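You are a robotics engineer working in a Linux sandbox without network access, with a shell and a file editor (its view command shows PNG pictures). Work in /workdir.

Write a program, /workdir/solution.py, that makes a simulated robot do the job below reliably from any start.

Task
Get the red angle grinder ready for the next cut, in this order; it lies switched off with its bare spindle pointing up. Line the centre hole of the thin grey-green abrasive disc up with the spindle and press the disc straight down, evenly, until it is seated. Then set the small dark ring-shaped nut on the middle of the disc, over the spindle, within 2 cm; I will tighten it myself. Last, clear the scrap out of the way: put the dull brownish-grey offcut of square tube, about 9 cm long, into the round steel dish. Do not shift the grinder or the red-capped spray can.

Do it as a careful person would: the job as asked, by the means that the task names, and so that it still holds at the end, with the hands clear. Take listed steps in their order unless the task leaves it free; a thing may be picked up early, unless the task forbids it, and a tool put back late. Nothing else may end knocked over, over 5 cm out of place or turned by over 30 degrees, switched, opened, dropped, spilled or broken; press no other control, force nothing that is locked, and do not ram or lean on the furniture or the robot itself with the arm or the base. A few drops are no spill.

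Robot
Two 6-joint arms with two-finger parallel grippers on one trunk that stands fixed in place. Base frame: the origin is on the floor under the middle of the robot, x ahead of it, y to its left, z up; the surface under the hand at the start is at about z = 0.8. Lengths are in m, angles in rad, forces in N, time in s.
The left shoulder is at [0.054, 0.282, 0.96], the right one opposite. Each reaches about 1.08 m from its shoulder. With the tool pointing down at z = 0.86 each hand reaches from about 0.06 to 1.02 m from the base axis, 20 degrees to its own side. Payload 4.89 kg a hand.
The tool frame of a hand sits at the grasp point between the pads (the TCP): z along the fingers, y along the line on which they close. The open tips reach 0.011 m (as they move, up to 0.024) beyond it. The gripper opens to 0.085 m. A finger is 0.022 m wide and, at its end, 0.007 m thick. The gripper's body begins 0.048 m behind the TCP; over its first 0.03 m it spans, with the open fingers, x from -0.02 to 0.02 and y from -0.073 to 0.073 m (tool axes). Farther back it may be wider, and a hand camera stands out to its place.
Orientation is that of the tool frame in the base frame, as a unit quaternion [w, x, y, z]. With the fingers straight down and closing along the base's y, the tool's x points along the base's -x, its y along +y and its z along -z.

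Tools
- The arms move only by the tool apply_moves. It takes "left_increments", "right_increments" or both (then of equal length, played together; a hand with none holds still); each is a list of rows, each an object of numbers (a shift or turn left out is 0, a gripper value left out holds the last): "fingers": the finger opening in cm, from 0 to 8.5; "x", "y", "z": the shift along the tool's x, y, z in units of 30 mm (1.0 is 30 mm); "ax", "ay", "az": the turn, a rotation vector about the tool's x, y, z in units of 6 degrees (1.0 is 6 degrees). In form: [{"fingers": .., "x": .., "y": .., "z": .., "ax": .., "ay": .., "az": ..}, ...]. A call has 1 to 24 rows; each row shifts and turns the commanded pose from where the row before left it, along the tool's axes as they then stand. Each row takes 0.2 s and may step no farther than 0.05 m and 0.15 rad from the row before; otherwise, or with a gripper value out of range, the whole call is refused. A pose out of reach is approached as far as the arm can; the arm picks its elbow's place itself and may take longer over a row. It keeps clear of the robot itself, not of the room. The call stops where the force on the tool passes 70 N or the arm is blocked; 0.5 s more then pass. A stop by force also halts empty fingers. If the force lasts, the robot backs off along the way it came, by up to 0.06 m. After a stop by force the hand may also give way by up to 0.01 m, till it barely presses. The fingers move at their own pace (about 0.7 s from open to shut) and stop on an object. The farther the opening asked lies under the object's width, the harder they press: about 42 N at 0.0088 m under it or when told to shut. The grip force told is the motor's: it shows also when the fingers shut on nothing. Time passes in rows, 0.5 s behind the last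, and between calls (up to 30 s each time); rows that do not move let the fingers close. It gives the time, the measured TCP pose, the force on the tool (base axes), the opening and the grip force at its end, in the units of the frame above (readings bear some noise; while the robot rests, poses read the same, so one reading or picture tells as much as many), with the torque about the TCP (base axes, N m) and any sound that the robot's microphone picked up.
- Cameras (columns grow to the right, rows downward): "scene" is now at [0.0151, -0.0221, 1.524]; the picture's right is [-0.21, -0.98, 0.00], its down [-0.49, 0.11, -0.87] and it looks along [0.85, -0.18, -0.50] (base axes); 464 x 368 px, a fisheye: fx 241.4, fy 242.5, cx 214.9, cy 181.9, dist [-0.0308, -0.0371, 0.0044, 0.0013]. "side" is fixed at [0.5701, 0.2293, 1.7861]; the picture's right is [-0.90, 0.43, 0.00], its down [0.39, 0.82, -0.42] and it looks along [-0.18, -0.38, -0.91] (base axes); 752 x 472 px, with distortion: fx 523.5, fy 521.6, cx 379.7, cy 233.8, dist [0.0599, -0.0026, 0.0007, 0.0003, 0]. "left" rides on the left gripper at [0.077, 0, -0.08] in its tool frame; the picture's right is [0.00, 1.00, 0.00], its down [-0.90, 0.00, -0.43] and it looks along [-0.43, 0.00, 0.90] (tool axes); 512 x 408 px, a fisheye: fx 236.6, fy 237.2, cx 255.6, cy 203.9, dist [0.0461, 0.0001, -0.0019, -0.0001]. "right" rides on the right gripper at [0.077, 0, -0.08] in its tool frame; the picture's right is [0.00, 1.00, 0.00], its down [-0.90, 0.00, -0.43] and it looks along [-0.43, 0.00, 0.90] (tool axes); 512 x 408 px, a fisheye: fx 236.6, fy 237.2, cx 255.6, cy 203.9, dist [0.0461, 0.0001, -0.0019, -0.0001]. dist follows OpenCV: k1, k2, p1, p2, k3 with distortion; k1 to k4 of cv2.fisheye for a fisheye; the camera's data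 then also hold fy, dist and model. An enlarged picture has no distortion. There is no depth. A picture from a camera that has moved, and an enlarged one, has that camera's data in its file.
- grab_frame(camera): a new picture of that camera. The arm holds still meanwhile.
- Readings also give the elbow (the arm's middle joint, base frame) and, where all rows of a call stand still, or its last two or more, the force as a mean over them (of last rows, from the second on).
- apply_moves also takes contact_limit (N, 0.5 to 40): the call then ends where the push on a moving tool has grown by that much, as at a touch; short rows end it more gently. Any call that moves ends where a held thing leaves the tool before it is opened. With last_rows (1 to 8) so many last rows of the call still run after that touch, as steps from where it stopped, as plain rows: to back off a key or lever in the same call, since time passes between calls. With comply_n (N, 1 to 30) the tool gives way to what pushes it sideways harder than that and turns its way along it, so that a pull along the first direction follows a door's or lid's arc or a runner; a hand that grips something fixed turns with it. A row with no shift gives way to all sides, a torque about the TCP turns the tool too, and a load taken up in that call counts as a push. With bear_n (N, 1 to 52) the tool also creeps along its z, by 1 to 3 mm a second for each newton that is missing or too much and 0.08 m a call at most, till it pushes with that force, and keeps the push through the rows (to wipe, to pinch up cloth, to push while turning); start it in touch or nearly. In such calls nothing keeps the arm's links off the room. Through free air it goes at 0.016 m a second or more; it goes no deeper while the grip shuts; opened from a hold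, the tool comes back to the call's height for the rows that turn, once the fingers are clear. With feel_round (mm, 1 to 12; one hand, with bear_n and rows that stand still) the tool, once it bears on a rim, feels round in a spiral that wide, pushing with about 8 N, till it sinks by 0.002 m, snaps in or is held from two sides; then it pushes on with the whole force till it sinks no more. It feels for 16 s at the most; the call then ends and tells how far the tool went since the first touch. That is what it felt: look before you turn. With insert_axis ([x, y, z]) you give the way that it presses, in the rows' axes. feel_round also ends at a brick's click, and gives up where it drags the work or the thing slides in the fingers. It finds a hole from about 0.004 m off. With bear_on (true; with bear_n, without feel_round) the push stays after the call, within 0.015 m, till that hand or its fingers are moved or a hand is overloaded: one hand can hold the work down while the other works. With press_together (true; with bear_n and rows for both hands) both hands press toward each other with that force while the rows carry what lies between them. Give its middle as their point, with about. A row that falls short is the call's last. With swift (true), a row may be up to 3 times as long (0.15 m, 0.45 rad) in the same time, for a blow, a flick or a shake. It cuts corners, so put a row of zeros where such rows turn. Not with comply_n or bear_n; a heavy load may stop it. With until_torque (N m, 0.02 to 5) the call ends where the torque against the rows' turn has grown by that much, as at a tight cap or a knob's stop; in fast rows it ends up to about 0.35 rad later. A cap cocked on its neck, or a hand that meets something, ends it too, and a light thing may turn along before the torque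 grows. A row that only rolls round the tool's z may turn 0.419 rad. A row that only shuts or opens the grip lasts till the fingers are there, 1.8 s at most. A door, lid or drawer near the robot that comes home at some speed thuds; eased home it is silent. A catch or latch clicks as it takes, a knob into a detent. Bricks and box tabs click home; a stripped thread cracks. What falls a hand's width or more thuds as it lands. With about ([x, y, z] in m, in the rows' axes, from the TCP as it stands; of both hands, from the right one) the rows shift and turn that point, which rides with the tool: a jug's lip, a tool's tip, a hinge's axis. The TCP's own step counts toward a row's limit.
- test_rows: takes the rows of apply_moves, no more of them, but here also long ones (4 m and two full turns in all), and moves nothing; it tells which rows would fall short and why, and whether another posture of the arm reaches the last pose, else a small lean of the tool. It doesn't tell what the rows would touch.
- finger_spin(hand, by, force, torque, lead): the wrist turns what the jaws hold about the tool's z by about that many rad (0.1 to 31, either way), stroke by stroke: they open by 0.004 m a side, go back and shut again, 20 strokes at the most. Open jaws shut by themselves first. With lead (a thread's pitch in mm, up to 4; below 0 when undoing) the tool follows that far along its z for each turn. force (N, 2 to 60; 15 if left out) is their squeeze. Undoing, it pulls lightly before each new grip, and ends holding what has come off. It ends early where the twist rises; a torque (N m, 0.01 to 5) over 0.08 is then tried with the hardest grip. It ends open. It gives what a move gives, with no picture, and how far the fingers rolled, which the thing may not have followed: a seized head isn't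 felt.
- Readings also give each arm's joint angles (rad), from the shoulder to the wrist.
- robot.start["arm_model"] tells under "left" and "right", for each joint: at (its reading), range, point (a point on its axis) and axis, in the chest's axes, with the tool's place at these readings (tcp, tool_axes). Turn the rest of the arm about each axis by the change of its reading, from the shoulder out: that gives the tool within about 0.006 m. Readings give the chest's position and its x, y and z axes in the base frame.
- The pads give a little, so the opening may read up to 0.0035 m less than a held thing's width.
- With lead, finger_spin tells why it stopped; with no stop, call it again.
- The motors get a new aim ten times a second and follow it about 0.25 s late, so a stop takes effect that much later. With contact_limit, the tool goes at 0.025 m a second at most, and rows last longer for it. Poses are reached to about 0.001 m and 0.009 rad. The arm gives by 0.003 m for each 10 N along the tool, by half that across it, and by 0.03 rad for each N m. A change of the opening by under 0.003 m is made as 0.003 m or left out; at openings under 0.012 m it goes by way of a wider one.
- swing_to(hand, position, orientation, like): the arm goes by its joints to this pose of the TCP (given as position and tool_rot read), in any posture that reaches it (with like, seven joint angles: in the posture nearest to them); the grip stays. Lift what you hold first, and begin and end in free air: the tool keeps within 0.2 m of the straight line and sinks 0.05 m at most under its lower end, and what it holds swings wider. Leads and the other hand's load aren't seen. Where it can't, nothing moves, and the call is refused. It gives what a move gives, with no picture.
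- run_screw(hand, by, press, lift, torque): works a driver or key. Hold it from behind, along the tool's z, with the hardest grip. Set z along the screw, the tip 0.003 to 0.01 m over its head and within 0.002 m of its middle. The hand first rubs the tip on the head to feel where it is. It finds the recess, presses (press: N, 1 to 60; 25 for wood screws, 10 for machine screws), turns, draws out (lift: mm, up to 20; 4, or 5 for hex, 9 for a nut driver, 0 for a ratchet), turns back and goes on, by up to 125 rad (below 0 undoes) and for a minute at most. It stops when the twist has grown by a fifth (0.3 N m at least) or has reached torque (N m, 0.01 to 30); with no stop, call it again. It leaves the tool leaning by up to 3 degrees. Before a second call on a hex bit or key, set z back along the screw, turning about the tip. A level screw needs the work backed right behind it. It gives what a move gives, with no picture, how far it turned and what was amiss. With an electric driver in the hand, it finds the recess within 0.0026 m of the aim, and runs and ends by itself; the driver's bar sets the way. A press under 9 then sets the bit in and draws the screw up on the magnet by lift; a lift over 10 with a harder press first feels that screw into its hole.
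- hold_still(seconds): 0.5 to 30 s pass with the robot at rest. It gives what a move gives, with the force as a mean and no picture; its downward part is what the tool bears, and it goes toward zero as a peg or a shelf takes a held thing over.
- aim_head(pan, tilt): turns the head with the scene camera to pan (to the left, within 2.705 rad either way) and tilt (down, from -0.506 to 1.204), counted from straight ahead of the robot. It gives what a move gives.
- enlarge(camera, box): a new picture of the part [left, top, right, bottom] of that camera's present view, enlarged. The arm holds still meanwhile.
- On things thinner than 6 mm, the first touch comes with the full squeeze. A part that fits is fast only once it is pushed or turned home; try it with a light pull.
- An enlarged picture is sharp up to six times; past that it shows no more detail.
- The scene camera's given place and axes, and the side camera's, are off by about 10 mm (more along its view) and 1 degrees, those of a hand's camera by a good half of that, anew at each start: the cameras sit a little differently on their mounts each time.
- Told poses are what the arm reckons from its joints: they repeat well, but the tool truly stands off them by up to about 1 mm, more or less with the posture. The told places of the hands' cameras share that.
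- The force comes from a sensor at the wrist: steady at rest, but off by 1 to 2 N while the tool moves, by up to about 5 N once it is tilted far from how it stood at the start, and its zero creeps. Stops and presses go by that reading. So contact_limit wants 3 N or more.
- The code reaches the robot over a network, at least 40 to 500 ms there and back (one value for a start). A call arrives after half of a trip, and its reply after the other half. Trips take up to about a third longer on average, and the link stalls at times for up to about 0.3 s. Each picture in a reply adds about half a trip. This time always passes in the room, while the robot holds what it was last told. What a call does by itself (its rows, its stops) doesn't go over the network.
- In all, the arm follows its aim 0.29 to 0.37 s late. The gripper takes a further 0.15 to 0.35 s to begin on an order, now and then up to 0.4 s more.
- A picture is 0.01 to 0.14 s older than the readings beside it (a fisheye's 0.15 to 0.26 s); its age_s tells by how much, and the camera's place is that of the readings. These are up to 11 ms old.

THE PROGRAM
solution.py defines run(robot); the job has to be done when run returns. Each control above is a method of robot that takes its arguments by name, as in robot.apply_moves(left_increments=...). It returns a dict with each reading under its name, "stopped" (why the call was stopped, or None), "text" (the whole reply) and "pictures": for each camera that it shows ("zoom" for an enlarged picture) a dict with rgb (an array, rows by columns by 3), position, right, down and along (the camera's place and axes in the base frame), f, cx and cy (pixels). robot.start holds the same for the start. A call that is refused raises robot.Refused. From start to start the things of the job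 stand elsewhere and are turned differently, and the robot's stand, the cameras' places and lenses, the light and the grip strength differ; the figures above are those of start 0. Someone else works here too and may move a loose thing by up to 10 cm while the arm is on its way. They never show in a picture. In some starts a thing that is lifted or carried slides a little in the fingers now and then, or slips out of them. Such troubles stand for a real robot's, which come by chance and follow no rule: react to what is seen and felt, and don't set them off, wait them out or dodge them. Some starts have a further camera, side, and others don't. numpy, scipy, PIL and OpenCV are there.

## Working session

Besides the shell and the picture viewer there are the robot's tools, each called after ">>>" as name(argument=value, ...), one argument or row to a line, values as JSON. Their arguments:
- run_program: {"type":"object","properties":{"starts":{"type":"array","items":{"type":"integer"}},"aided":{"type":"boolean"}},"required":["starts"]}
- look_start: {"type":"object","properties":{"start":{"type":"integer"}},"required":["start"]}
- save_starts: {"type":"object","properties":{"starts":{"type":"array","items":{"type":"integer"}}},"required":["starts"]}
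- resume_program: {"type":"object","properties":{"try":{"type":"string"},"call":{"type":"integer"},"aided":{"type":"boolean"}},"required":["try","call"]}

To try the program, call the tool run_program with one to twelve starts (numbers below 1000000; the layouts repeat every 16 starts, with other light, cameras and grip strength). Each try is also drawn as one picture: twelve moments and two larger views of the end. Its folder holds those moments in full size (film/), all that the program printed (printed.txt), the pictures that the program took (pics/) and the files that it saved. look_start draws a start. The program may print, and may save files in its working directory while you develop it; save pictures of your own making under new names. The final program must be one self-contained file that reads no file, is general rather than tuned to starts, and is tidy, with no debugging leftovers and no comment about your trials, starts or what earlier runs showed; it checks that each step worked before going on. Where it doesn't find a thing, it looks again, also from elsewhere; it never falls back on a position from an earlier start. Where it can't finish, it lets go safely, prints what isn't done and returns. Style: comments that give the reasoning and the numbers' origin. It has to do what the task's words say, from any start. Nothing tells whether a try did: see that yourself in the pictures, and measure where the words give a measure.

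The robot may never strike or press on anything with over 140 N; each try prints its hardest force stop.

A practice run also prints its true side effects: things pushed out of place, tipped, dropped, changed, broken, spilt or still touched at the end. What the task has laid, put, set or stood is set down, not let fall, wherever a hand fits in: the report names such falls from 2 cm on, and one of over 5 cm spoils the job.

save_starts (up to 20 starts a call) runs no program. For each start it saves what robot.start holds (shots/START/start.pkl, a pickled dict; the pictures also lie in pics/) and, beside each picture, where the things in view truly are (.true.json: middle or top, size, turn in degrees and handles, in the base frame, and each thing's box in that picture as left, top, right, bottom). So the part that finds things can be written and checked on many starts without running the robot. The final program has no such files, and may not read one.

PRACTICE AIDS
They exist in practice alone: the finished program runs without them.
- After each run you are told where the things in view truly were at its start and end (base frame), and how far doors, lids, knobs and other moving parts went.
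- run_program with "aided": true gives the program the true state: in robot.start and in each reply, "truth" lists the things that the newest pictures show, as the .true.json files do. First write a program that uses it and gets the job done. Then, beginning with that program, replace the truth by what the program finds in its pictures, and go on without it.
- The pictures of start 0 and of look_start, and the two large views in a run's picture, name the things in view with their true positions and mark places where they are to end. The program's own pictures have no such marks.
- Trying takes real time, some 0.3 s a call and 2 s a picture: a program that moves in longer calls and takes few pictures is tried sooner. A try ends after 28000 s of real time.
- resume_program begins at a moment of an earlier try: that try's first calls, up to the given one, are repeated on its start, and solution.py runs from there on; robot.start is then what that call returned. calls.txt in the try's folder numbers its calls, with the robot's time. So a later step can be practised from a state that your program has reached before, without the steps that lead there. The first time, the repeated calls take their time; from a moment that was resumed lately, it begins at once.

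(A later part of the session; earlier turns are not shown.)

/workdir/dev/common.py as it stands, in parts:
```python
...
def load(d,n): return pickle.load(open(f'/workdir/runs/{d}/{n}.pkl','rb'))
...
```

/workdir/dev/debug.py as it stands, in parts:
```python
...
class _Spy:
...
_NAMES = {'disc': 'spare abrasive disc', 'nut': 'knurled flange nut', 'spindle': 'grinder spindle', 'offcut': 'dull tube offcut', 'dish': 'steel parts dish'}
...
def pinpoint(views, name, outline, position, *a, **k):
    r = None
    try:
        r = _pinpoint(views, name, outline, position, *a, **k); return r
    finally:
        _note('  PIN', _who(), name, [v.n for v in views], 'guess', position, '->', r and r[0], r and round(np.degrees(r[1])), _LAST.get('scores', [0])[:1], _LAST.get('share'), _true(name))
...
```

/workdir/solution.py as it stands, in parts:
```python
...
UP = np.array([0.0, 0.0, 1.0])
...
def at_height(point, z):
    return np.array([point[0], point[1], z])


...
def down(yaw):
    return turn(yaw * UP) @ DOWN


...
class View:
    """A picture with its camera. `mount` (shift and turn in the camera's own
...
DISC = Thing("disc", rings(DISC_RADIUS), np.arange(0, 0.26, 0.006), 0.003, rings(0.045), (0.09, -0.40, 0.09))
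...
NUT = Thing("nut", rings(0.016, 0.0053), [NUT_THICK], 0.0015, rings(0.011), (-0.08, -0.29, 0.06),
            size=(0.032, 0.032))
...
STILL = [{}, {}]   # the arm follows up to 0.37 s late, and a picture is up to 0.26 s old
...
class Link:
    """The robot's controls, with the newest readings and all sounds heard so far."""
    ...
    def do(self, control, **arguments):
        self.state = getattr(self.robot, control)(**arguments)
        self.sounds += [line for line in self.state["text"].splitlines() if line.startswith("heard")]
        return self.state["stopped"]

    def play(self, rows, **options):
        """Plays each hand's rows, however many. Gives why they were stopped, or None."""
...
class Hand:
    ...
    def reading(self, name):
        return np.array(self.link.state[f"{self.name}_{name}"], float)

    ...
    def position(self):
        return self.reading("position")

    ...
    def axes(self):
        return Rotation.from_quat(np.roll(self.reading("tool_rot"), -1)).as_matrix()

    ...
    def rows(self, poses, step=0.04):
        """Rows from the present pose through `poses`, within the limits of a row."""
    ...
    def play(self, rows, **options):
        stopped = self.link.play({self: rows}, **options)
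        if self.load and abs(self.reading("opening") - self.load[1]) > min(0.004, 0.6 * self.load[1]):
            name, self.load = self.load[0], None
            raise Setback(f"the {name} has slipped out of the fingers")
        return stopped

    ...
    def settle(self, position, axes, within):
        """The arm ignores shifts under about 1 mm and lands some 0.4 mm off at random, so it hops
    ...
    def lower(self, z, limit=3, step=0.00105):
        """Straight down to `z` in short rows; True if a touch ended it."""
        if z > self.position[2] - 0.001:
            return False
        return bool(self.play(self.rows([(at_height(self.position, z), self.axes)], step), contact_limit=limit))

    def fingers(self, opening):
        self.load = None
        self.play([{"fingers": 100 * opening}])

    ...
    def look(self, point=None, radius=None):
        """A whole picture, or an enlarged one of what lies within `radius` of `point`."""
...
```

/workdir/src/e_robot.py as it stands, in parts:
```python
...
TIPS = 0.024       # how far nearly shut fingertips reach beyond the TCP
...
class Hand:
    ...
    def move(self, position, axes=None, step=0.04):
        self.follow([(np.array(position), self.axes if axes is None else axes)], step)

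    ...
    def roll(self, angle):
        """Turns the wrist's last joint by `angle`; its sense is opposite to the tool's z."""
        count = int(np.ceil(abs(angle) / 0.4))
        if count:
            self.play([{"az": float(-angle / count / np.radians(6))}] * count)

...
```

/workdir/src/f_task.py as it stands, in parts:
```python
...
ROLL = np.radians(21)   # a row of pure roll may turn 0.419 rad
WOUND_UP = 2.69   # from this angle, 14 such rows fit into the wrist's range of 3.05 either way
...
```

```bash
cd /workdir; grep -E '^#(5[5-9]|6[0-9]|7[0-9]|80) |nut' runs/018_start1/log.txt | sed -e 's/ J56 \[[^]]*\]//' -e 's/, / /g' | head -42 | cut -c1-200; grep -n "finger_spin" -B8 -A8 runs/009_start0/solution.py | tail -30; tail -12 runs/009_start0/printed.txt | cut -c1-600
```

```text
  FIND nut [0 1 2 3 4 5 6 7] -> [ 0.5497 -0.0099  0.8073] 0 [0.83 0.27 0.27] 0.42 TRUE [0.55 -0.01 0.804] 0
#55 102.0 travel:650 L n8 [0.5692 0.1264 0.9797] F [0.4 0.6 0.5] op 0.0853   
#57 104.1 press_disc:766 L n1 [0.5691 0.1269 0.9797] F [0.3 0.7 0.3] op 0.02   
#58 105.8 travel:650 L n5 [0.4923 0.1274 0.9392] F [-0.5 0.3 0.2] op 0.02   
#59 107.2 press_disc:769 L n3 [0.4929 0.1271 0.9096] F [-0.1 -0.7 -0.4] op 0.02   
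#60 110.1 press_disc:771 L n13 [0.4926 0.127 0.9015] F [-0.5 0.6 0.6] op 0.02 {'contact_limit': 4} stopped in row 11 (left hand): the force on the tool changed by as much as was asked; the  
#61 111.5 press_disc:774 L n3 [0.4926 0.1266 0.9013] F [-2.0 0.2 9.7] op 0.02 {'bear_n': 8}  ['heard: snap']
#62 113.0 press_disc:779 L n4 [0.4928 0.1272 0.9359] F [-0.2 0.5 -0.4] op 0.02   
#63 114.7 rise:640 L n4 [0.4934 0.1269 1.0847] F [-0.6 0.1 -0.5] op 0.02   
#64 116.4 seek:620 L n5 [0.5793 0.0502 1.0997] F [-0.3 0.0 -0.7] op 0.02   
#66 118.4 seek:620 L n5 [0.6698 -0.0095 1.1] F [-0.3 0.0 -0.1] op 0.02   
#68 120.4 seek:620 L n5 [0.5798 -0.0697 1.1006] F [0.0 0.8 -0.6] op 0.02   
  FIND nut [24 25 26] -> [ 0.5497 -0.0098  0.8073] 0 [0.83 0.29 0.28] 0.54 TRUE [0.55 -0.01 0.804] 0
#70 122.4 pick:696 L n1 [0.5799 -0.0697 1.1006] F [-0.5 0.6 -0.6] op 0.0461   
#71 124.7 travel:650 L n8 [0.5501 -0.0096 0.9235] F [1.2 0.6 -1.1] op 0.0461   
  PIN pick:699 nut [27] guess [ 0.5497 -0.0098  0.8073] -> [ 0.551  -0.009   0.8073] -6 [0.72] 0.95 TRUE [0.55 -0.01 0.804] 0
#73 126.5 pick:700 L n4 [0.5506 -0.009 0.8516] F [-0.8 0.3 0.2] op 0.0461   
  PIN pick:699 nut [28] guess [ 0.551  -0.009   0.8073] -> [ 0.5506 -0.0088  0.8073] -13 [0.71] 0.94 TRUE [0.55 -0.01 0.804] 0
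#75 127.8 pick:700 L n1 [0.5504 -0.009 0.8392] F [0.6 0.6 -0.2] op 0.0461   
#76 132.6 pick:702 L n23 [0.5509 -0.0094 0.8214] F [-0.1 0.3 0.7] op 0.0461 {'contact_limit': 3} stopped in row 21 (left hand): the force on the tool changed by as much as was asked; the  
#77 133.5 pick:712 L n1 [0.5507 -0.0094 0.8244] F [-0.2 0.6 -0.3] op 0.0461   
  PIN pick:713 nut [29] guess [ 0.5506 -0.0088  0.8069] -> [ 0.5509 -0.0089  0.8069] -3 [0.66] 0.99 TRUE [0.55 -0.01 0.804] 0
#79 135.1 pick:714 L n1 [0.5507 -0.0094 0.8244] F [-0.5 0.8 0.2] op 0.0319   
#80 140.5 travel:650 L n23 [0.394 0.2115 0.9325] F [0.3 0.3 -0.4] op 0.0316   
#87 153.6 put_nut_on_spindle:833 L n3 [0.4334 0.1771 0.9314] F [-0.5 0.3 -0.4] op 0.0316   
#89 155.2 put_nut_on_spindle:833 L n3 [0.4775 0.1399 0.9324] F [-0.6 0.9 -0.6] op 0.0316   
  PIN put_nut_on_spindle:835 disc [30 31] guess [0.4925 0.1272 0.8775] -> [0.4913 0.1244 0.8788] -1 [0.65] 0.64 TRUE [0.492 0.124 0.877] 0
#91 156.9 put_nut_on_spindle:837 L n3 [0.4919 0.1245 0.9174] F [-0.1 0.6 -0.1] op 0.0316   
#92 157.8 put_nut_on_spindle:840 L n1 [0.4921 0.1245 0.9164] F [-0.1 0.6 -0.3] op 0.0316   
  PIN put_nut_on_spindle:841 nut [32] guess [0.4916 0.1242 0.8989] -> [0.4923 0.1234 0.8978] 0 [0.45] 0.86 TRUE [0.493 0.124 0.894] 0
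#94 159.3 put_nut_on_spindle:844 L n2 [0.4906 0.1256 0.916] F [0.2 0.4 -0.5] op 0.0316   
#95 160.5 put_nut_on_spindle:844 L n2 [0.4911 0.1252 0.9157] F [0.1 0.1 0.0] op 0.0316   
#96 161.9 put_nut_on_spindle:845 L n7 [0.4907 0.125 0.9141] F [0.0 -0.2 -0.2] op 0.0316 {'contact_limit': 3} stopped in row 4 (left hand): the force on the tool changed by as much as was asked; the c 
#97 162.9 put_nut_on_spindle:840 L n1 [0.4912 0.1256 0.9163] F [0.2 0.5 -0.3] op 0.0316   
  PIN put_nut_on_spindle:841 nut [33] guess [0.4914 0.1245 0.8988] -> [0.4911 0.125  0.8976] 0 [0.47] 0.89 TRUE [0.492 0.125 0.893] 1
#99 164.4 put_nut_on_spindle:844 L n2 [0.4915 0.125 0.9172] F [0.2 1.0 -0.5] op 0.0316   
#100 166.0 put_nut_on_spindle:845 L n7 [0.4911 0.1248 0.9147] F [0.0 0.2 -0.2] op 0.0316 {'contact_limit': 3} stopped in row 5 (left hand): the force on the tool changed by as much as was asked; the c
#101 167.0 put_nut_on_spindle:840 L n1 [0.4911 0.1248 0.9181] F [0.2 0.5 -0.7] op 0.0316   
  PIN put_nut_on_spindle:841 nut [34] guess [0.4911 0.1243 0.8994] -> [0.4913 0.1241 0.8986] 0 [0.43] 0.87 TRUE [0.492 0.124 0.894] 0
#103 168.3 put_nut_on_spindle:844 L n2 [0.4917 0.1251 0.9162] F [-0.8 -0.8 -0.7] op 0.0316   
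#104 169.5 put_nut_on_spindle:844 L n2 [0.4916 0.1249 0.9166] F [-0.5 0.4 -0.3] op 0.0316   
#105 171.3 put_nut_on_spindle:845 L n7 [0.4916 0.1245 0.9148] F [-0.4 0.1 0.2] op 0.0316 {'contact_limit': 3} stopped in row 6 (left hand): the force on the tool changed by as much as was asked; the c
93-    c=np.array([0.492,0.175,0.877])
94-    b.go('right',c-0.11*R[:,2],R,fingers=1.4)
95-    b.go('right',c-0.11*R[:,2],R)
96-    b.go('right',c-0.064*R[:,2],R,step=0.004,contact_limit=3)
97-    z=b.zoom('right',sp+[0,0,0.015],45,'a');tr(b,z)
98-    b.raw('right',[{'fingers':0}])
99-    z=b.zoom('right',sp+[0,0,0.015],45,'b');tr(b,z)
100-    for i in range(3):
101:        b.last=robot.finger_spin(hand='left',by=12.0,force=10,lead=1.5); b.show('left','spin'); b.show('right')
102-        z=b.zoom('right',sp+[0,0,0.015],45,'c%d'%i);tr(b,z)
   TRUE {'name': 'knurled flange nut', 'centre': [0.492, 0.176, 0.891], 'yaw': 108.0, 'tilt': 1, 'foot_top_z': [0.887, 0.895]}
   TRUE {'name': 'angle grinder', 'centre': [0.371, 0.181, 0.834], 'yaw': -3.0, 'tilt': 1, 'foot_top_z': [0.799, 0.87]}
spin left [0.4918, 0.1765, 0.913] [-0.002, 0.262, 0.965, 0.003] F [-1.0, 0.3, 0.3] T [-0.04, -0.15, 0.0] op 0.0471 0.0 q [0.243, 0.136, 0.0, 2.047, 2.18, 1.576, -0.288] None 212.4 ['fingers rolled: 12.008', 'strokes: 6']
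 right [0.4865, 0.1111, 0.8777] [0.709, -0.704, 0.029, -0.029] F [5.3, 2.4, 0.7] T [-0.06, 0.03, 0.7] op 0.0019 36.2 q [0.347, 0.649, 0.0, 1.89, 0.984, -0.431, 1.587] None 212.4 ['fingers rolled: 12.008', 'strokes: 6']
   TRUE {'name': 'grinder spindle', 'centre': [0.492, 0.176, 0.875], 'axis': [0.0, 0.02, 1.0], 'now': -1298.6}
   TRUE {'name': 'knurled flange nut', 'centre': [0.492, 0.176, 0.891], 'yaw': 139.0, 'tilt': 1, 'foot_top_z': [0.887, 0.895]}
   TRUE {'name': 'angle grinder', 'centre': [0.371, 0.181, 0.834], 'yaw': -3.0, 'tilt': 1, 'foot_top_z': [0.799, 0.87]}
spin left [0.4922, 0.1765, 0.9131] [-0.002, -0.013, 1.0, 0.004] F [-0.7, -0.2, 0.5] T [0.02, -0.1, 0.01] op 0.0471 0.0 q [0.243, 0.138, 0.0, 2.046, 2.176, 1.576, 0.269] None 267.9 ['fingers rolled: 12.008', 'strokes: 6']
 right [0.4865, 0.1111, 0.8777] [0.709, -0.704, 0.029, -0.029] F [5.2, 2.6, 0.5] T [-0.05, 0.03, 0.7] op 0.0019 36.2 q [0.347, 0.649, 0.0, 1.89, 0.984, -0.431, 1.587] None 267.9 ['fingers rolled: 12.008', 'strokes: 6']
   TRUE {'name': 'grinder spindle', 'centre': [0.492, 0.176, 0.875], 'axis': [0.0, 0.02, 1.0], 'now': -1946.8}
   TRUE {'name': 'knurled flange nut', 'centre': [0.492, 0.176, 0.891], 'yaw': 169.0, 'tilt': 1, 'foot_top_z': [0.886, 0.895]}
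   TRUE {'name': 'angle grinder', 'centre': [0.371, 0.181, 0.834], 'yaw': -3.0, 'tilt': 1, 'foot_top_z': [0.799, 0.87]}
```

```bash
cd /workdir; cat > dev/exp.py <<'E'
# experiment harness: appended after src + debug
class _H(Hand):
    def __init__(self, link, name, mount=None):
        self.link, self.name, self.side = link, name, 1 if name == "left" else -1
        self.mount = np.zeros(6) if mount is None else mount
        self.load = None; self.in_hand = np.zeros(3)
        self.lens = View(link.robot.grab_frame(camera=name)["pictures"][name])
        self.lens_on_tool = self.axes.T @ (self.lens.place - self.position), self.axes.T @ self.lens.axes
def T(name, *keys):
    t = _TRUTH.get(_NAMES.get(name, name), {})
    return ' '.join(str(t.get(k)) for k in (keys or ('centre', 'tilt')))
def run(robot):
    try: exp(_Spy(robot))
    except Exception: print(_tb.format_exc()[-900:])
E
cat > dev/mk.sh <<'E'
#!/bin/sh
cd /workdir; cat src/*.py dev/debug.py dev/exp.py $1 > solution.py
E
python3 - <<'E'
import pickle; print(repr(pickle.load(open('/workdir/runs/018_start1/v032.pkl','rb'))['mount']))
E
cat > dev/x1.py <<'E'
def exp(robot):
    link = Link(robot); link.do('hold_still', seconds=0.5)
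    left = _H(link, 'left', MOUNT); axes = down(np.radians(140))
    nut = np.array([0.4913, 0.1245, 0.8975])
    for off in ([0, 0], [0.001, 0], [0, 0.0015], [-0.002, 0], [0, -0.0025], [0.003, 0]):
        hub, _ = pinpoint([left.look(np.array([.4913, .1244, .8788]), 0.06)], 'disc', DISC.outline, np.array([.4913, .1244, .8788]))
        nut, _ = pinpoint([left.look(nut, 0.022)], 'nut', NUT.outline, nut, loose=0.002)
        left.held = nut
        left.settle(left.position + at_height(np.array([.4913, .1244, 0]) + [*off, 0] - nut, 0), axes, 0.0003)
        touched = left.lower(left.position[2] - 0.008)
        left.look(left.held, 0.022)
        print(off, 'hub', hub, 'touch', touched, left.position, 'held', left.held, T('nut'), T('spindle', 'centre'))
        left.fingers(0.04); left.play(STILL)
        nut, _ = pinpoint([left.look(left.held, 0.022)], 'nut', NUT.outline, left.held, loose=0.002)
        print('   released', nut, T('nut'), link.sounds)
        left.settle(at_height(nut, 0.9125), axes, 0.0005)
        left.fingers(0.027); left.held = nut
        s = left.play(left.rows([(left.position + 0.005 * UP, axes)], 0.00105), contact_limit=4)
        nut = left.held
        left.look(nut, 0.022)
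        print('   lift', bool(s), left.position, left.reading('contact_force'), T('nut'), T('angle grinder', 'centre', 'yaw', 'tilt'))
        if s: break
E
sed -i "1i MOUNT=np.$(python3 -c "import pickle; print(repr(pickle.load(open('/workdir/runs/018_start1/v032.pkl','rb'))['mount']).replace(chr(10),''))")" dev/x1.py; head -1 dev/x1.py; sh dev/mk.sh dev/x1.py
```

```text
array([-0.00205448,  0.00308249,  0.004543  , -0.0001273 ,  0.00935983,
        0.00442918])
MOUNT=np.array([-0.00205448,  0.00308249,  0.004543  , -0.0001273 ,  0.00935983,        0.00442918])
```

>>> resume_program(
  try="018_start1",
  call=92,
  aided=true,
)

```text
start 1: the program ran to its end; ended at 175 s after 18 calls; force stops 0; side effects: disc nut is still touched; disc is still touched; picture: runs/019_start1/film.png
truly, at the start (base frame, m): grinder spindle middle [0.492, 0.125, 0.875], turned to -0.0 degrees (shut 0.0, open 360.0); knurled flange nut middle [0.55, -0.01, 0.804], turned 90.0 degrees; spare abrasive disc middle [0.67, -0.15, 1.0], turned 90.0 degrees; dull tube offcut middle [0.4, -0.064, 0.81], turned 90.0 degrees; steel parts dish middle [0.38, -0.25, 0.821], turned 90.0 degrees; lid middle [0.67, -0.15, 0.973], turned 90.0 degrees; spindle lock button middle [0.524, 0.123, 0.842], slid to -0.0 (shut 0.0, open 0.004); angle grinder middle [0.371, 0.131, 0.834], turned -3.0 degrees; grinder switch middle [0.394, 0.163, 0.83], slid to 0.0 (shut 0.0, open 0.013); spray can middle [0.67, -0.15, 0.889], turned 90.0 degrees; tape measure middle [0.521, -0.268, 0.818], turned 113.0 degrees; earth clamp middle [0.727, -0.435, 0.909], turned 96.0 degrees
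truly, at the end (base frame, m): grinder spindle middle [0.492, 0.124, 0.875], turned to -0.5 degrees (shut 0.0, open 360.0); knurled flange nut middle [0.492, 0.124, 0.891], turned -124.0 degrees; spare abrasive disc middle [0.492, 0.124, 0.877], turned 130.0 degrees; dull tube offcut middle [0.4, -0.064, 0.81], turned 90.0 degrees; steel parts dish middle [0.38, -0.25, 0.821], turned 90.0 degrees; spindle lock button middle [0.524, 0.123, 0.842], slid to -0.0 (shut 0.0, open 0.004); angle grinder middle [0.371, 0.13, 0.835], turned -3.0 degrees; grinder switch middle [0.394, 0.163, 0.831], slid to 0.0 (shut 0.0, open 0.013); wrist strap middle [0.494, -0.156, 0.803]; marked wedge middle [0.665, 0.269, 0.838], turned 152.0 degrees; spray can middle [0.67, -0.15, 0.889], turned 90.0 degrees; welded chair frame middle [0.726, 0.226, 0.813], turned 138.0 degrees; lid middle [0.67, -0.15, 0.973], turned 90.0 degrees; mains switch middle [0.272, -0.01, 0.655], turned to 90.0 degrees (shut 0.0, open 90.0); tape measure middle [0.521, -0.268, 0.818], turned 113.0 degrees; grinder plug middle [0.27, -0.12, 0.655], turned -90.0 degrees
truly, parts that move: grinder spindle turns from 0 (shut) to 360 (open) degrees: -0 at the start, -0.6 to 0.1 on the way, -0.5 at the end; spindle lock button slides from 0 (shut) to 4 (open) mm: -0 at the start, -0 to -0 on the way, -0 at the end; grinder switch slides from 0 (shut) to 13 (open) mm: 0 at the start, 0 to 0 on the way, 0 at the end; earth clamp lever turns from -4 (shut) to 36 (open) degrees: -0.3 at the start, -0.3 to -0.3 on the way, -0.3 at the end; mains switch turns from 0 (shut) to 90 (open) degrees: 90 at the start, 90 to 90 on the way, 90 at the end; long tube tail turns from -30 (shut) to 90 (open) degrees: -0 at the start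, -0 to -0 on the way, -0 at the end; rule lock nut turns from 0 (shut) to 120 (open) degrees: 0 at the start, 0 to 0 on the way, 0 at the end
[0, 0] hub [0.4919 0.1243 0.8788] touch True [0.4908 0.125  0.9141] held [0.4913 0.1241 0.8962] [0.492, 0.125, 0.891] 0 [0.492, 0.124, 0.875]
   released [0.4915 0.1242 0.8954] [0.492, 0.124, 0.891] 0 []
   lift True [0.4919 0.1239 0.913 ] [0.8 1.5 0.2] [0.492, 0.124, 0.891] 0 [0.371, 0.13, 0.835] -3.0 0
```

```bash
cd /workdir; sed -i 's/for off in (.*):/for off in ([0.003, 0], [0, -0.002], [-0.0015, 0], [0, 0.001]):/; s/contact_limit=4)/contact_limit=6)/' dev/x1.py; sh dev/mk.sh dev/x1.py
```

```text
(no output)
```

>>> resume_program(
  try="018_start1",
  call=92,
  aided=true,
)

```text
start 1: the program ran to its end; ended at 180 s after 26 calls; force stops 0; side effects: disc is still touched; picture: runs/020_start1/film.png
truly, at the start (base frame, m): grinder spindle middle [0.492, 0.125, 0.875], turned to -0.0 degrees (shut 0.0, open 360.0); knurled flange nut middle [0.55, -0.01, 0.804], turned 90.0 degrees; spare abrasive disc middle [0.67, -0.15, 1.0], turned 90.0 degrees; dull tube offcut middle [0.4, -0.064, 0.81], turned 90.0 degrees; steel parts dish middle [0.38, -0.25, 0.821], turned 90.0 degrees; lid middle [0.67, -0.15, 0.973], turned 90.0 degrees; spindle lock button middle [0.524, 0.123, 0.842], slid to -0.0 (shut 0.0, open 0.004); angle grinder middle [0.371, 0.131, 0.834], turned -3.0 degrees; grinder switch middle [0.394, 0.163, 0.83], slid to 0.0 (shut 0.0, open 0.013); spray can middle [0.67, -0.15, 0.889], turned 90.0 degrees; tape measure middle [0.521, -0.268, 0.818], turned 113.0 degrees; earth clamp middle [0.727, -0.435, 0.909], turned 96.0 degrees
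truly, at the end (base frame, m): grinder spindle middle [0.492, 0.124, 0.875], turned to -0.5 degrees (shut 0.0, open 360.0); knurled flange nut middle [0.499, 0.128, 0.89], turned -123.0 degrees; spare abrasive disc middle [0.492, 0.124, 0.877], turned 130.0 degrees; dull tube offcut middle [0.4, -0.064, 0.81], turned 90.0 degrees; steel parts dish middle [0.38, -0.25, 0.821], turned 90.0 degrees; spindle lock button middle [0.524, 0.123, 0.842], slid to -0.0 (shut 0.0, open 0.004); angle grinder middle [0.371, 0.13, 0.835], turned -3.0 degrees; grinder switch middle [0.394, 0.163, 0.831], slid to 0.0 (shut 0.0, open 0.013); wrist strap middle [0.494, -0.156, 0.803]; marked wedge middle [0.665, 0.269, 0.838], turned 152.0 degrees; spray can middle [0.67, -0.15, 0.889], turned 90.0 degrees; lid middle [0.67, -0.15, 0.973], turned 90.0 degrees; welded chair frame middle [0.726, 0.226, 0.813], turned 138.0 degrees; mains switch middle [0.272, -0.01, 0.655], turned to 90.0 degrees (shut 0.0, open 90.0); tape measure middle [0.521, -0.268, 0.818], turned 113.0 degrees; grinder plug middle [0.27, -0.12, 0.655], turned -90.0 degrees
truly, parts that move: grinder spindle turns from 0 (shut) to 360 (open) degrees: -0 at the start, -0.5 to -0 on the way, -0.5 at the end; spindle lock button slides from 0 (shut) to 4 (open) mm: -0 at the start, -0 to -0 on the way, -0 at the end; grinder switch slides from 0 (shut) to 13 (open) mm: 0 at the start, 0 to 0 on the way, 0 at the end; mains switch turns from 0 (shut) to 90 (open) degrees: 90 at the start, 90 to 90 on the way, 90 at the end
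[0.003, 0] hub [0.4918 0.1243 0.8788] touch True [0.4945 0.1252 0.9155] held [0.4949 0.1244 0.8974] [0.496, 0.125, 0.893] 0 [0.492, 0.124, 0.875]
   released [0.5007 0.1221 0.8962] [0.497, 0.124, 0.89] 36 []
   lift False [0.4999 0.1224 0.9173] [-0.3  0.3 -0.2] [0.499, 0.127, 0.89] 35 [0.371, 0.13, 0.835] -3.0 0
[0, -0.002] hub [0.4915 0.1237 0.8788] touch True [0.4884 0.1211 0.9168] held [0.4916 0.1225 0.9003] [0.5, 0.128, 0.891] 39 [0.492, 0.124, 0.875]
Traceback (most recent call last):
  File "solution.py", line 1044, in run
    try: exp(_Spy(robot))
         ~~~^^^^^^^^^^^^^
  File "solution.py", line 1060, in exp
    nut, _ = pinpoint([left.look(left.held, 0.022)], 'nut', NUT.outline, left.held, loose=0.002)
             ~~~~~~~~^^^^^^^^^^^^^^^^^^^^^^^^^^^^^^^^^^^^^^^^^^^^^^^^^^^^^^^^^^^^^^^^^^^^^^^^^^^
  File "solution.py", line 1011, in pinpoint
    r = _pinpoint(views, name, outline, position, *a, **k); return r
  File "solution.py", line 326, in pinpoint
    raise Setback(f"the {name} is not where it was")
<run_path>.Setback: the nut is not where it was
```

```bash
cd /workdir; head -1 dev/x1.py > dev/x2.py; cat >> dev/x2.py <<'E'
def exp(robot):
    link = Link(robot); link.do('hold_still', seconds=0.5)
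    left = _H(link, 'left', MOUNT); axes = down(np.radians(140))
    nut = np.array([0.4913, 0.1245, 0.8975])
    nut, _ = pinpoint([left.look(nut, 0.022)], 'nut', NUT.outline, nut, loose=0.002)
    left.held = nut
    for off in ([3, 0], [2, 0], [1.5, 0], [1, 0], [.5, 0], [-1.5, 0], [-1, 0], [0, 1.5], [0, 1], [0, -1.5], [0, -1], [0, 0], [3, 0]):
        aim = np.array([.4913, .1244, 0.9]) + axes @ [off[0] / 1000, off[1] / 1000, 0]
        left.settle(left.position + aim - left.held, axes, 0.0003)
        left.play(STILL); f0 = left.reading('contact_force'); p0 = left.held
        left.lower(left.position[2] - 0.008); z1 = left.position[2]
        left.play([{}] * 4, bear_n=float(max(1, f0[2] + 3))); z2 = left.position[2]; f = left.reading('contact_force') - f0
        p = left.held
        left.look(left.held, 0.022); t = T('nut') + ' ' + T('angle grinder', 'tilt')
        s = left.play(left.rows([(at_height(left.position, 0.918), axes)], 0.00105), contact_limit=6)
        print(off, np.round((axes.T @ (p0 - [.4913, .1244, 0]))[:2] * 1000, 1), np.round((axes.T @ (p - [.4913, .1244, 0]))[:2] * 1000, 1), z1, z2, f, 'z0 %.4f' % (z2 + 0.0003 * f[2]), t, bool(s), left.reading('opening'))
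        nut, _ = pinpoint([left.look(left.held, 0.022)], 'nut', NUT.outline, left.held, loose=0.002)
        print('      in hand', np.round(axes.T @ (nut - left.position) * 1000, 1))
        if s: break
E
sh dev/mk.sh dev/x2.py
```

```text
(no output)
```

>>> resume_program(
  try="018_start1",
  call=92,
  aided=true,
)

```text
start 1: the program ran to its end; ended at 259 s after 95 calls; force stops 0; side effects: disc nut is still touched; disc is still touched; picture: runs/021_start1/film.png
truly, at the start (base frame, m): grinder spindle middle [0.492, 0.125, 0.875], turned to -0.0 degrees (shut 0.0, open 360.0); knurled flange nut middle [0.55, -0.01, 0.804], turned 90.0 degrees; spare abrasive disc middle [0.67, -0.15, 1.0], turned 90.0 degrees; dull tube offcut middle [0.4, -0.064, 0.81], turned 90.0 degrees; steel parts dish middle [0.38, -0.25, 0.821], turned 90.0 degrees; lid middle [0.67, -0.15, 0.973], turned 90.0 degrees; spindle lock button middle [0.524, 0.123, 0.842], slid to -0.0 (shut 0.0, open 0.004); angle grinder middle [0.371, 0.131, 0.834], turned -3.0 degrees; grinder switch middle [0.394, 0.163, 0.83], slid to 0.0 (shut 0.0, open 0.013); spray can middle [0.67, -0.15, 0.889], turned 90.0 degrees; tape measure middle [0.521, -0.268, 0.818], turned 113.0 degrees; earth clamp middle [0.727, -0.435, 0.909], turned 96.0 degrees
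truly, at the end (base frame, m): grinder spindle middle [0.492, 0.123, 0.875], turned to -5.0 degrees (shut 0.0, open 360.0); knurled flange nut middle [0.492, 0.123, 0.891], turned -126.0 degrees; spare abrasive disc middle [0.492, 0.123, 0.877], turned 125.0 degrees; dull tube offcut middle [0.4, -0.064, 0.81], turned 90.0 degrees; steel parts dish middle [0.38, -0.25, 0.821], turned 90.0 degrees; spindle lock button middle [0.524, 0.122, 0.842], slid to -0.0 (shut 0.0, open 0.004); angle grinder middle [0.371, 0.132, 0.834], turned -4.0 degrees; grinder switch middle [0.394, 0.164, 0.832], slid to 0.0 (shut 0.0, open 0.013); wrist strap middle [0.494, -0.156, 0.803]; marked wedge middle [0.665, 0.269, 0.838], turned 152.0 degrees; spray can middle [0.67, -0.15, 0.889], turned 90.0 degrees; lid middle [0.67, -0.15, 0.973], turned 90.0 degrees; welded chair frame middle [0.726, 0.226, 0.813], turned 138.0 degrees; mains switch middle [0.272, -0.01, 0.655], turned to 90.0 degrees (shut 0.0, open 90.0); tape measure middle [0.521, -0.268, 0.818], turned 113.0 degrees; grinder plug middle [0.27, -0.12, 0.655], turned -90.0 degrees
truly, parts that move: grinder spindle turns from 0 (shut) to 360 (open) degrees: -0 at the start, -5 to -0 on the way, -5 at the end; spindle lock button slides from 0 (shut) to 4 (open) mm: -0 at the start, -0 to -0 on the way, -0 at the end; grinder switch slides from 0 (shut) to 13 (open) mm: 0 at the start, 0 to 0 on the way, 0 at the end; mains switch turns from 0 (shut) to 90 (open) degrees: 90 at the start, 90 to 90 on the way, 90 at the end
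[3, 0] [ 3.3 -0.2] [3.4 0.3] 0.9154 0.9152 [0.7 0.4 2.7] z0 0.9160 [0.495, 0.122, 0.893] 2 0 False 0.0316
      in hand [ 1.2  0.7 17.8]
[2, 0] [ 2.4 -0.4] [ 2.4 -0.2] 0.9155 0.9155 [ 0.6 -0.1  2.7] z0 0.9163 [0.494, 0.123, 0.893] 2 0 False 0.0316
      in hand [-0.9  0.3 18. ]
[1.5, 0] [ 1.4 -0.4] [ 1.2 -0. ] 0.9142 0.9142 [ 0.6 -0.3  3.3] z0 0.9152 [0.492, 0.125, 0.891] 0 0 False 0.0316
      in hand [-0.8  0.5 18.9]
[1, 0] [0.9 0.2] [ 1.  -0.1] 0.9147 0.9147 [1.1 0.8 2.6] z0 0.9155 [0.492, 0.125, 0.891] 0 0 False 0.0316
      in hand [-0.4  0.4 18.6]
[0.5, 0] [ 0.6 -0.4] [0.8 0.2] 0.9147 0.9147 [ 0.5 -0.1  3.4] z0 0.9157 [0.492, 0.125, 0.891] 1 1 False 0.0316
      in hand [ 0.7  0.3 18.5]
[-1.5, 0] [-1.2 -0. ] [-1.5 -0. ] 0.9179 0.9185 [ 1.3 -1.1  2.8] z0 0.9193 [0.492, 0.125, 0.891] 1 1 False 0.0255
      in hand [ 3.1  0.8 21.6]
[-1, 0] [-1.  -0.3] [-1.  -0.4] 0.9183 0.918 [-1.1 -1.2  2.3] z0 0.9187 [0.492, 0.124, 0.891] 1 2 False 0.0261
      in hand [ 3.   1.3 21.3]
[0, 1.5] [0.1 1.4] [0.7 1.9] 0.9183 0.9181 [-1.1  0.1  2.9] z0 0.9190 [0.492, 0.123, 0.891] 2 2 False 0.0261
      in hand [ 1.9 -0.1 21.3]
[0, 1] [-0.1  1.1] [0.3 0.4] 0.9184 0.9179 [ 2.  -0.8  2.4] z0 0.9186 [0.492, 0.123, 0.891] 1 2 True 0.0255
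      in hand [ 2.6  1.1 21.4]
```

```bash
cd /workdir; head -1 dev/x1.py > dev/x3.py; cat >> dev/x3.py <<'E'
def exp(robot):
    link = Link(robot); link.do('hold_still', seconds=0.5)
    left = _H(link, 'left', MOUNT); axes = down(np.radians(140))
    r = robot.enlarge(camera='left', box=[200, 200, 300, 300]); print(list(r.keys()))
    nut = np.array([0.4913, 0.1245, 0.8975])
    nut, _ = pinpoint([left.look(nut, 0.022)], 'nut', NUT.outline, nut, loose=0.002)
    left.held = nut
    def show(tag):
        global_nut, _ = pinpoint([left.look(left.held, 0.022)], 'nut', NUT.outline, left.held, loose=0.002)
        s = link.state
        print(tag, s['t'], left.position, 'w %.2f' % left.wrist, s['left_contact_force'], s['left_opening'], 'cam', global_nut, T('nut'), T('angle grinder', 'centre', 'yaw', 'tilt'), T('spindle', 'now'), 'RF', s['right_contact_force'][2], s['stopped'], [l for l in s['text'].split('\n') if not l.startswith(('left','right','chest','head','t:'))])
        return global_nut
    aim = np.array([.4913, .1244, 0.9]) + axes @ [0.0018, 0, 0]
    left.settle(left.position + aim - left.held, axes, 0.0003)
    left.play(STILL); f0 = left.reading('contact_force')
    left.lower(left.position[2] - 0.008); show('touch')
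    left.play([{"az": ROLL / np.radians(6)}] * 14, bear_n=float(max(1, f0[2] + 3))); nut = show('stroke')
    for i in range(6):
        link.do('finger_spin', hand='left', by=9.0, force=4, lead=1.5, torque=0.06)
        show('spin')
        if 'twist' in link.state['text']: break
E
sh dev/mk.sh dev/x3.py
```

```text
(no output)
```

>>> resume_program(
  try="018_start1",
  call=92,
  aided=true,
)

```text
start 1: the program ran to its end; ended at 243 s after 21 calls; force stops 0; side effects: disc nut is still touched; disc is still touched; picture: runs/022_start1/film.png
truly, at the start (base frame, m): grinder spindle middle [0.492, 0.125, 0.875], turned to -0.0 degrees (shut 0.0, open 360.0); knurled flange nut middle [0.55, -0.01, 0.804], turned 90.0 degrees; spare abrasive disc middle [0.67, -0.15, 1.0], turned 90.0 degrees; dull tube offcut middle [0.4, -0.064, 0.81], turned 90.0 degrees; steel parts dish middle [0.38, -0.25, 0.821], turned 90.0 degrees; lid middle [0.67, -0.15, 0.973], turned 90.0 degrees; spindle lock button middle [0.524, 0.123, 0.842], slid to -0.0 (shut 0.0, open 0.004); angle grinder middle [0.371, 0.131, 0.834], turned -3.0 degrees; grinder switch middle [0.394, 0.163, 0.83], slid to 0.0 (shut 0.0, open 0.013); spray can middle [0.67, -0.15, 0.889], turned 90.0 degrees; tape measure middle [0.521, -0.268, 0.818], turned 113.0 degrees; earth clamp middle [0.727, -0.435, 0.909], turned 96.0 degrees
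truly, at the end (base frame, m): grinder spindle middle [0.494, 0.115, 0.875], turned to -21.3 degrees (shut 0.0, open 360.0); knurled flange nut middle [0.494, 0.115, 0.888], turned 112.0 degrees; spare abrasive disc middle [0.494, 0.115, 0.877], turned 102.0 degrees; dull tube offcut middle [0.4, -0.064, 0.81], turned 90.0 degrees; steel parts dish middle [0.38, -0.25, 0.821], turned 90.0 degrees; spindle lock button middle [0.525, 0.11, 0.842], slid to -0.0 (shut 0.0, open 0.004); angle grinder middle [0.374, 0.139, 0.834], turned -11.0 degrees; grinder switch middle [0.402, 0.168, 0.832], slid to 0.0 (shut 0.0, open 0.013); wrist strap middle [0.494, -0.156, 0.803]; marked wedge middle [0.665, 0.269, 0.838], turned 152.0 degrees; spray can middle [0.67, -0.15, 0.889], turned 90.0 degrees; lid middle [0.67, -0.15, 0.973], turned 90.0 degrees; welded chair frame middle [0.726, 0.226, 0.813], turned 138.0 degrees; mains switch middle [0.272, -0.01, 0.655], turned to 90.0 degrees (shut 0.0, open 90.0); tape measure middle [0.521, -0.268, 0.818], turned 113.0 degrees; grinder plug middle [0.27, -0.12, 0.655], turned -90.0 degrees
truly, parts that move: grinder spindle turns from 0 (shut) to 360 (open) degrees: -0 at the start, -21.3 to -0 on the way, -21.3 at the end; spindle lock button slides from 0 (shut) to 4 (open) mm: -0 at the start, -0 to -0 on the way, -0 at the end; grinder switch slides from 0 (shut) to 13 (open) mm: 0 at the start, 0 to 0 on the way, 0 at the end; mains switch turns from 0 (shut) to 90 (open) degrees: 90 at the start, 90 to 90 on the way, 90 at the end
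['stopped', 'text', '4.80 times; it has an f, cx and cy of its own', 'truth', 'pictures']
touch 172.0 [0.4918 0.1243 0.9139] w 2.79 [0.4, 0.2, 0.5] 0.0316 cam [0.4912 0.1239 0.8957] [0.492, 0.124, 0.891] 0 [0.371, 0.13, 0.835] -3.0 0 -0.5 RF 5.1 stopped in row 6 (left hand): the force on the tool changed by as much as was asked; the commanded pose now lies on the row's line, as far along as the tool got ["stopped in row 6 (left hand): the force on the tool changed by as much as was asked; the commanded pose now lies on the row's line, as far along as the tool got"]
stroke 175.9 [0.4916 0.1243 0.9125] w -2.35 [-2.4, -1.9, 2.2] 0.0313 cam [0.4923 0.1237 0.8944] [0.492, 0.124, 0.89] 0 [0.371, 0.13, 0.835] -3.0 0 -2.9 RF 5.5 None []
spin 223.4 [0.4919 0.1222 0.9116] w -1.91 [0.0, 0.4, -0.3] 0.0473 cam [0.4924 0.1214 0.8919] [0.492, 0.122, 0.888] 2 [0.371, 0.129, 0.834] -3.0 2 -20.8 RF 5.3 None ['fingers rolled: 9.006', 'strokes: 4']
Traceback (most recent call last):
  File "solution.py", line 1044, in run
    try: exp(_Spy(robot))
         ~~~^^^^^^^^^^^^^
  File "solution.py", line 1066, in exp
    show('spin')
    ~~~~^^^^^^^^
  File "solution.py", line 1055, in show
    global_nut, _ = pinpoint([left.look(left.held, 0.022)], 'nut', NUT.outline, left.held, loose=0.002)
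                    ~~~~~~~~^^^^^^^^^^^^^^^^^^^^^^^^^^^^^^^^^^^^^^^^^^^^^^^^^^^^^^^^^^^^^^^^^^^^^^^^^^^
  File "solution.py", line 1011, in pinpoint
    r = _pinpoint(views, name, outline, position, *a, **k); return r
  File "solution.py", line 326, in pinpoint
    raise Setback(f"the {name} is not where it was")
<run_path>.Setback: the nut is not where it was
```

```bash
cd /workdir; head -1 dev/x1.py > dev/x4.py; cat >> dev/x4.py <<'E'
def exp(robot):
    link = Link(robot); link.do('hold_still', seconds=0.5)
    left = _H(link, 'left', MOUNT); axes = down(np.radians(140))
    nut = np.array([0.4923, 0.1237, 0.8944])
    def show(tag, nut):
        s = link.state; p = left.position
        f = s['left_contact_force'], s['left_torque'][2], s['right_contact_force'][2], s['stopped']
        if tag == 'dial':
            left.move(left.position + 0.004 * UP); left.play(STILL)
        nut, _ = pinpoint([left.look(nut, 0.022)], 'nut', NUT.outline, nut, loose=0.002)
        print(tag, s['t'], p, *f, 'cam', nut, T('nut'), T('angle grinder', 'centre', 'yaw', 'tilt'), T('spindle', 'now'))
        return nut
    left.fingers(0.04)
    left.move(left.position + 0.012 * UP)
    left.fingers(0.018)
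    for i in range(9):
        left.roll(WOUND_UP - left.wrist)
        left.settle(nut + (TIPS + 0.003) * UP, down(left.yaw), 0.0007)
        left.play(STILL); f0 = left.reading('contact_force')
        left.lower(left.position[2] - 0.008)
        left.play([{}] * 2 + [{"az": ROLL / np.radians(6)}] * 14, bear_n=float(f0[2] + 5))
        nut = show('dial', nut)
E
sh dev/mk.sh dev/x4.py; grep -n "bear_n" runs/022_start1/log.txt | cut -c1-60; cat runs/022_start1/calls.txt | tail -14
```

```text
13:#16 175.9  L n14 [0.4916, 0.1243, 0.9125] F [-2.4, -1.9, 
100 164.2 s apply_moves
101 165.4 s apply_moves
102 166.6 s apply_moves
103 167.8 s apply_moves
104 168.9 s apply_moves
105 170.1 s apply_moves
106 172.0 s apply_moves
107 172.1 s enlarge
108 175.9 s apply_moves
109 176.1 s enlarge
110 223.4 s finger_spin
111 223.6 s enlarge
112 242.7 s finger_spin
113 242.9 s enlarge
```

>>> resume_program(
  try="022_start1",
  call=108,
  aided=true,
)

```text
start 1: the program ran to its end; ended at 307 s after 76 calls; force stops 0; side effects: disc is still touched; picture: runs/023_start1/film.png
truly, at the start (base frame, m): grinder spindle middle [0.492, 0.125, 0.875], turned to -0.0 degrees (shut 0.0, open 360.0); knurled flange nut middle [0.55, -0.01, 0.804], turned 90.0 degrees; spare abrasive disc middle [0.67, -0.15, 1.0], turned 90.0 degrees; dull tube offcut middle [0.4, -0.064, 0.81], turned 90.0 degrees; steel parts dish middle [0.38, -0.25, 0.821], turned 90.0 degrees; lid middle [0.67, -0.15, 0.973], turned 90.0 degrees; spindle lock button middle [0.524, 0.123, 0.842], slid to -0.0 (shut 0.0, open 0.004); angle grinder middle [0.371, 0.131, 0.834], turned -3.0 degrees; grinder switch middle [0.394, 0.163, 0.83], slid to 0.0 (shut 0.0, open 0.013);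 spray can middle [0.67, -0.15, 0.889], turned 90.0 degrees; tape measure middle [0.521, -0.268, 0.818], turned 113.0 degrees; earth clamp middle [0.727, -0.435, 0.909], turned 96.0 degrees
truly, at the end (base frame, m): grinder spindle middle [0.493, 0.122, 0.875], turned to -83.4 degrees (shut 0.0, open 360.0); knurled flange nut middle [0.493, 0.121, 0.882], turned 172.0 degrees; spare abrasive disc middle [0.493, 0.121, 0.877], turned 47.0 degrees; dull tube offcut middle [0.4, -0.064, 0.81], turned 90.0 degrees; steel parts dish middle [0.38, -0.25, 0.821], turned 90.0 degrees; spindle lock button middle [0.524, 0.12, 0.842], slid to -0.0 (shut 0.0, open 0.004); angle grinder middle [0.371, 0.131, 0.834], turned -4.0 degrees; grinder switch middle [0.395, 0.163, 0.832], slid to 0.0 (shut 0.0, open 0.013); wrist strap middle [0.494, -0.156, 0.803]; marked wedge middle [0.665, 0.269, 0.838], turned 152.0 degrees; spray can middle [0.67, -0.15, 0.889], turned 90.0 degrees; welded chair frame middle [0.726, 0.226, 0.813], turned 138.0 degrees; lid middle [0.67, -0.15, 0.973], turned 90.0 degrees; mains switch middle [0.272, -0.01, 0.655], turned to 90.0 degrees (shut 0.0, open 90.0); tape measure middle [0.521, -0.268, 0.818], turned 113.0 degrees; grinder plug middle [0.27, -0.12, 0.655], turned -90.0 degrees
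truly, parts that move: grinder spindle turns from 0 (shut) to 360 (open) degrees: -0 at the start, -84.2 to -0 on the way, -83.4 at the end; spindle lock button slides from 0 (shut) to 4 (open) mm: -0 at the start, -0 to -0 on the way, -0 at the end; grinder switch slides from 0 (shut) to 13 (open) mm: 0 at the start, 0 to 0 on the way, 0 at the end; mains switch turns from 0 (shut) to 90 (open) degrees: 90 at the start, 90 to 90 on the way, 90 at the end
dial 192.7 [0.4924 0.1236 0.9164] [-0.8, -0.6, 6.6] 0.04 5.8 None cam [0.4925 0.1214 0.8938] [0.492, 0.122, 0.889] 2 [0.371, 0.129, 0.834] -3.0 2 -2.5
dial 208.2 [0.4926 0.1214 0.9155] [-2.9, -1.6, 4.8] 0.04 5.3 None cam [0.4927 0.1216 0.8928] [0.492, 0.122, 0.888] 2 [0.371, 0.129, 0.834] -3.0 2 -3.3
dial 222.3 [0.4927 0.1212 0.9142] [-3.6, -0.8, 4.8] 0.06 5.1 None cam [0.492  0.1215 0.8911] [0.492, 0.122, 0.886] 2 [0.371, 0.129, 0.834] -3.0 2 -3.3
dial 235.1 [0.4927 0.1212 0.9133] [-1.1, -0.4, 4.4] 0.05 5.3 None cam [0.4923 0.1215 0.8901] [0.492, 0.122, 0.885] 2 [0.371, 0.129, 0.834] -3.0 2 -3.3
dial 249.2 [0.4923 0.1209 0.9119] [-2.4, -0.4, 5.0] 0.06 5.5 None cam [0.4923 0.1214 0.8885] [0.492, 0.122, 0.884] 2 [0.371, 0.129, 0.834] -3.0 2 -3.4
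dial 263.3 [0.4921 0.1212 0.9109] [-2.2, 1.0, 4.1] 0.04 5.0 None cam [0.4925 0.1215 0.8878] [0.492, 0.122, 0.883] 2 [0.371, 0.129, 0.834] -3.0 2 -3.4
dial 275.9 [0.4923 0.1215 0.9099] [-3.4, 0.0, 5.6] 0.08 5.1 None cam [0.4925 0.1213 0.887 ] [0.492, 0.122, 0.882] 2 [0.371, 0.13, 0.834] -3.0 2 -3.9
dial 290.3 [0.4918 0.1215 0.91  ] [-2.9, 0.5, 6.0] 0.07 5.1 None cam [0.4924 0.1209 0.8862] [0.492, 0.122, 0.882] 2 [0.371, 0.13, 0.834] -3.0 2 -76.9
dial 304.3 [0.4912 0.1207 0.9099] [-3.6, -0.6, 6.7] 0.07 5.2 None cam [0.4922 0.1207 0.8859] [0.493, 0.121, 0.882] 2 [0.371, 0.131, 0.834] -4.0 2 -83.4
```

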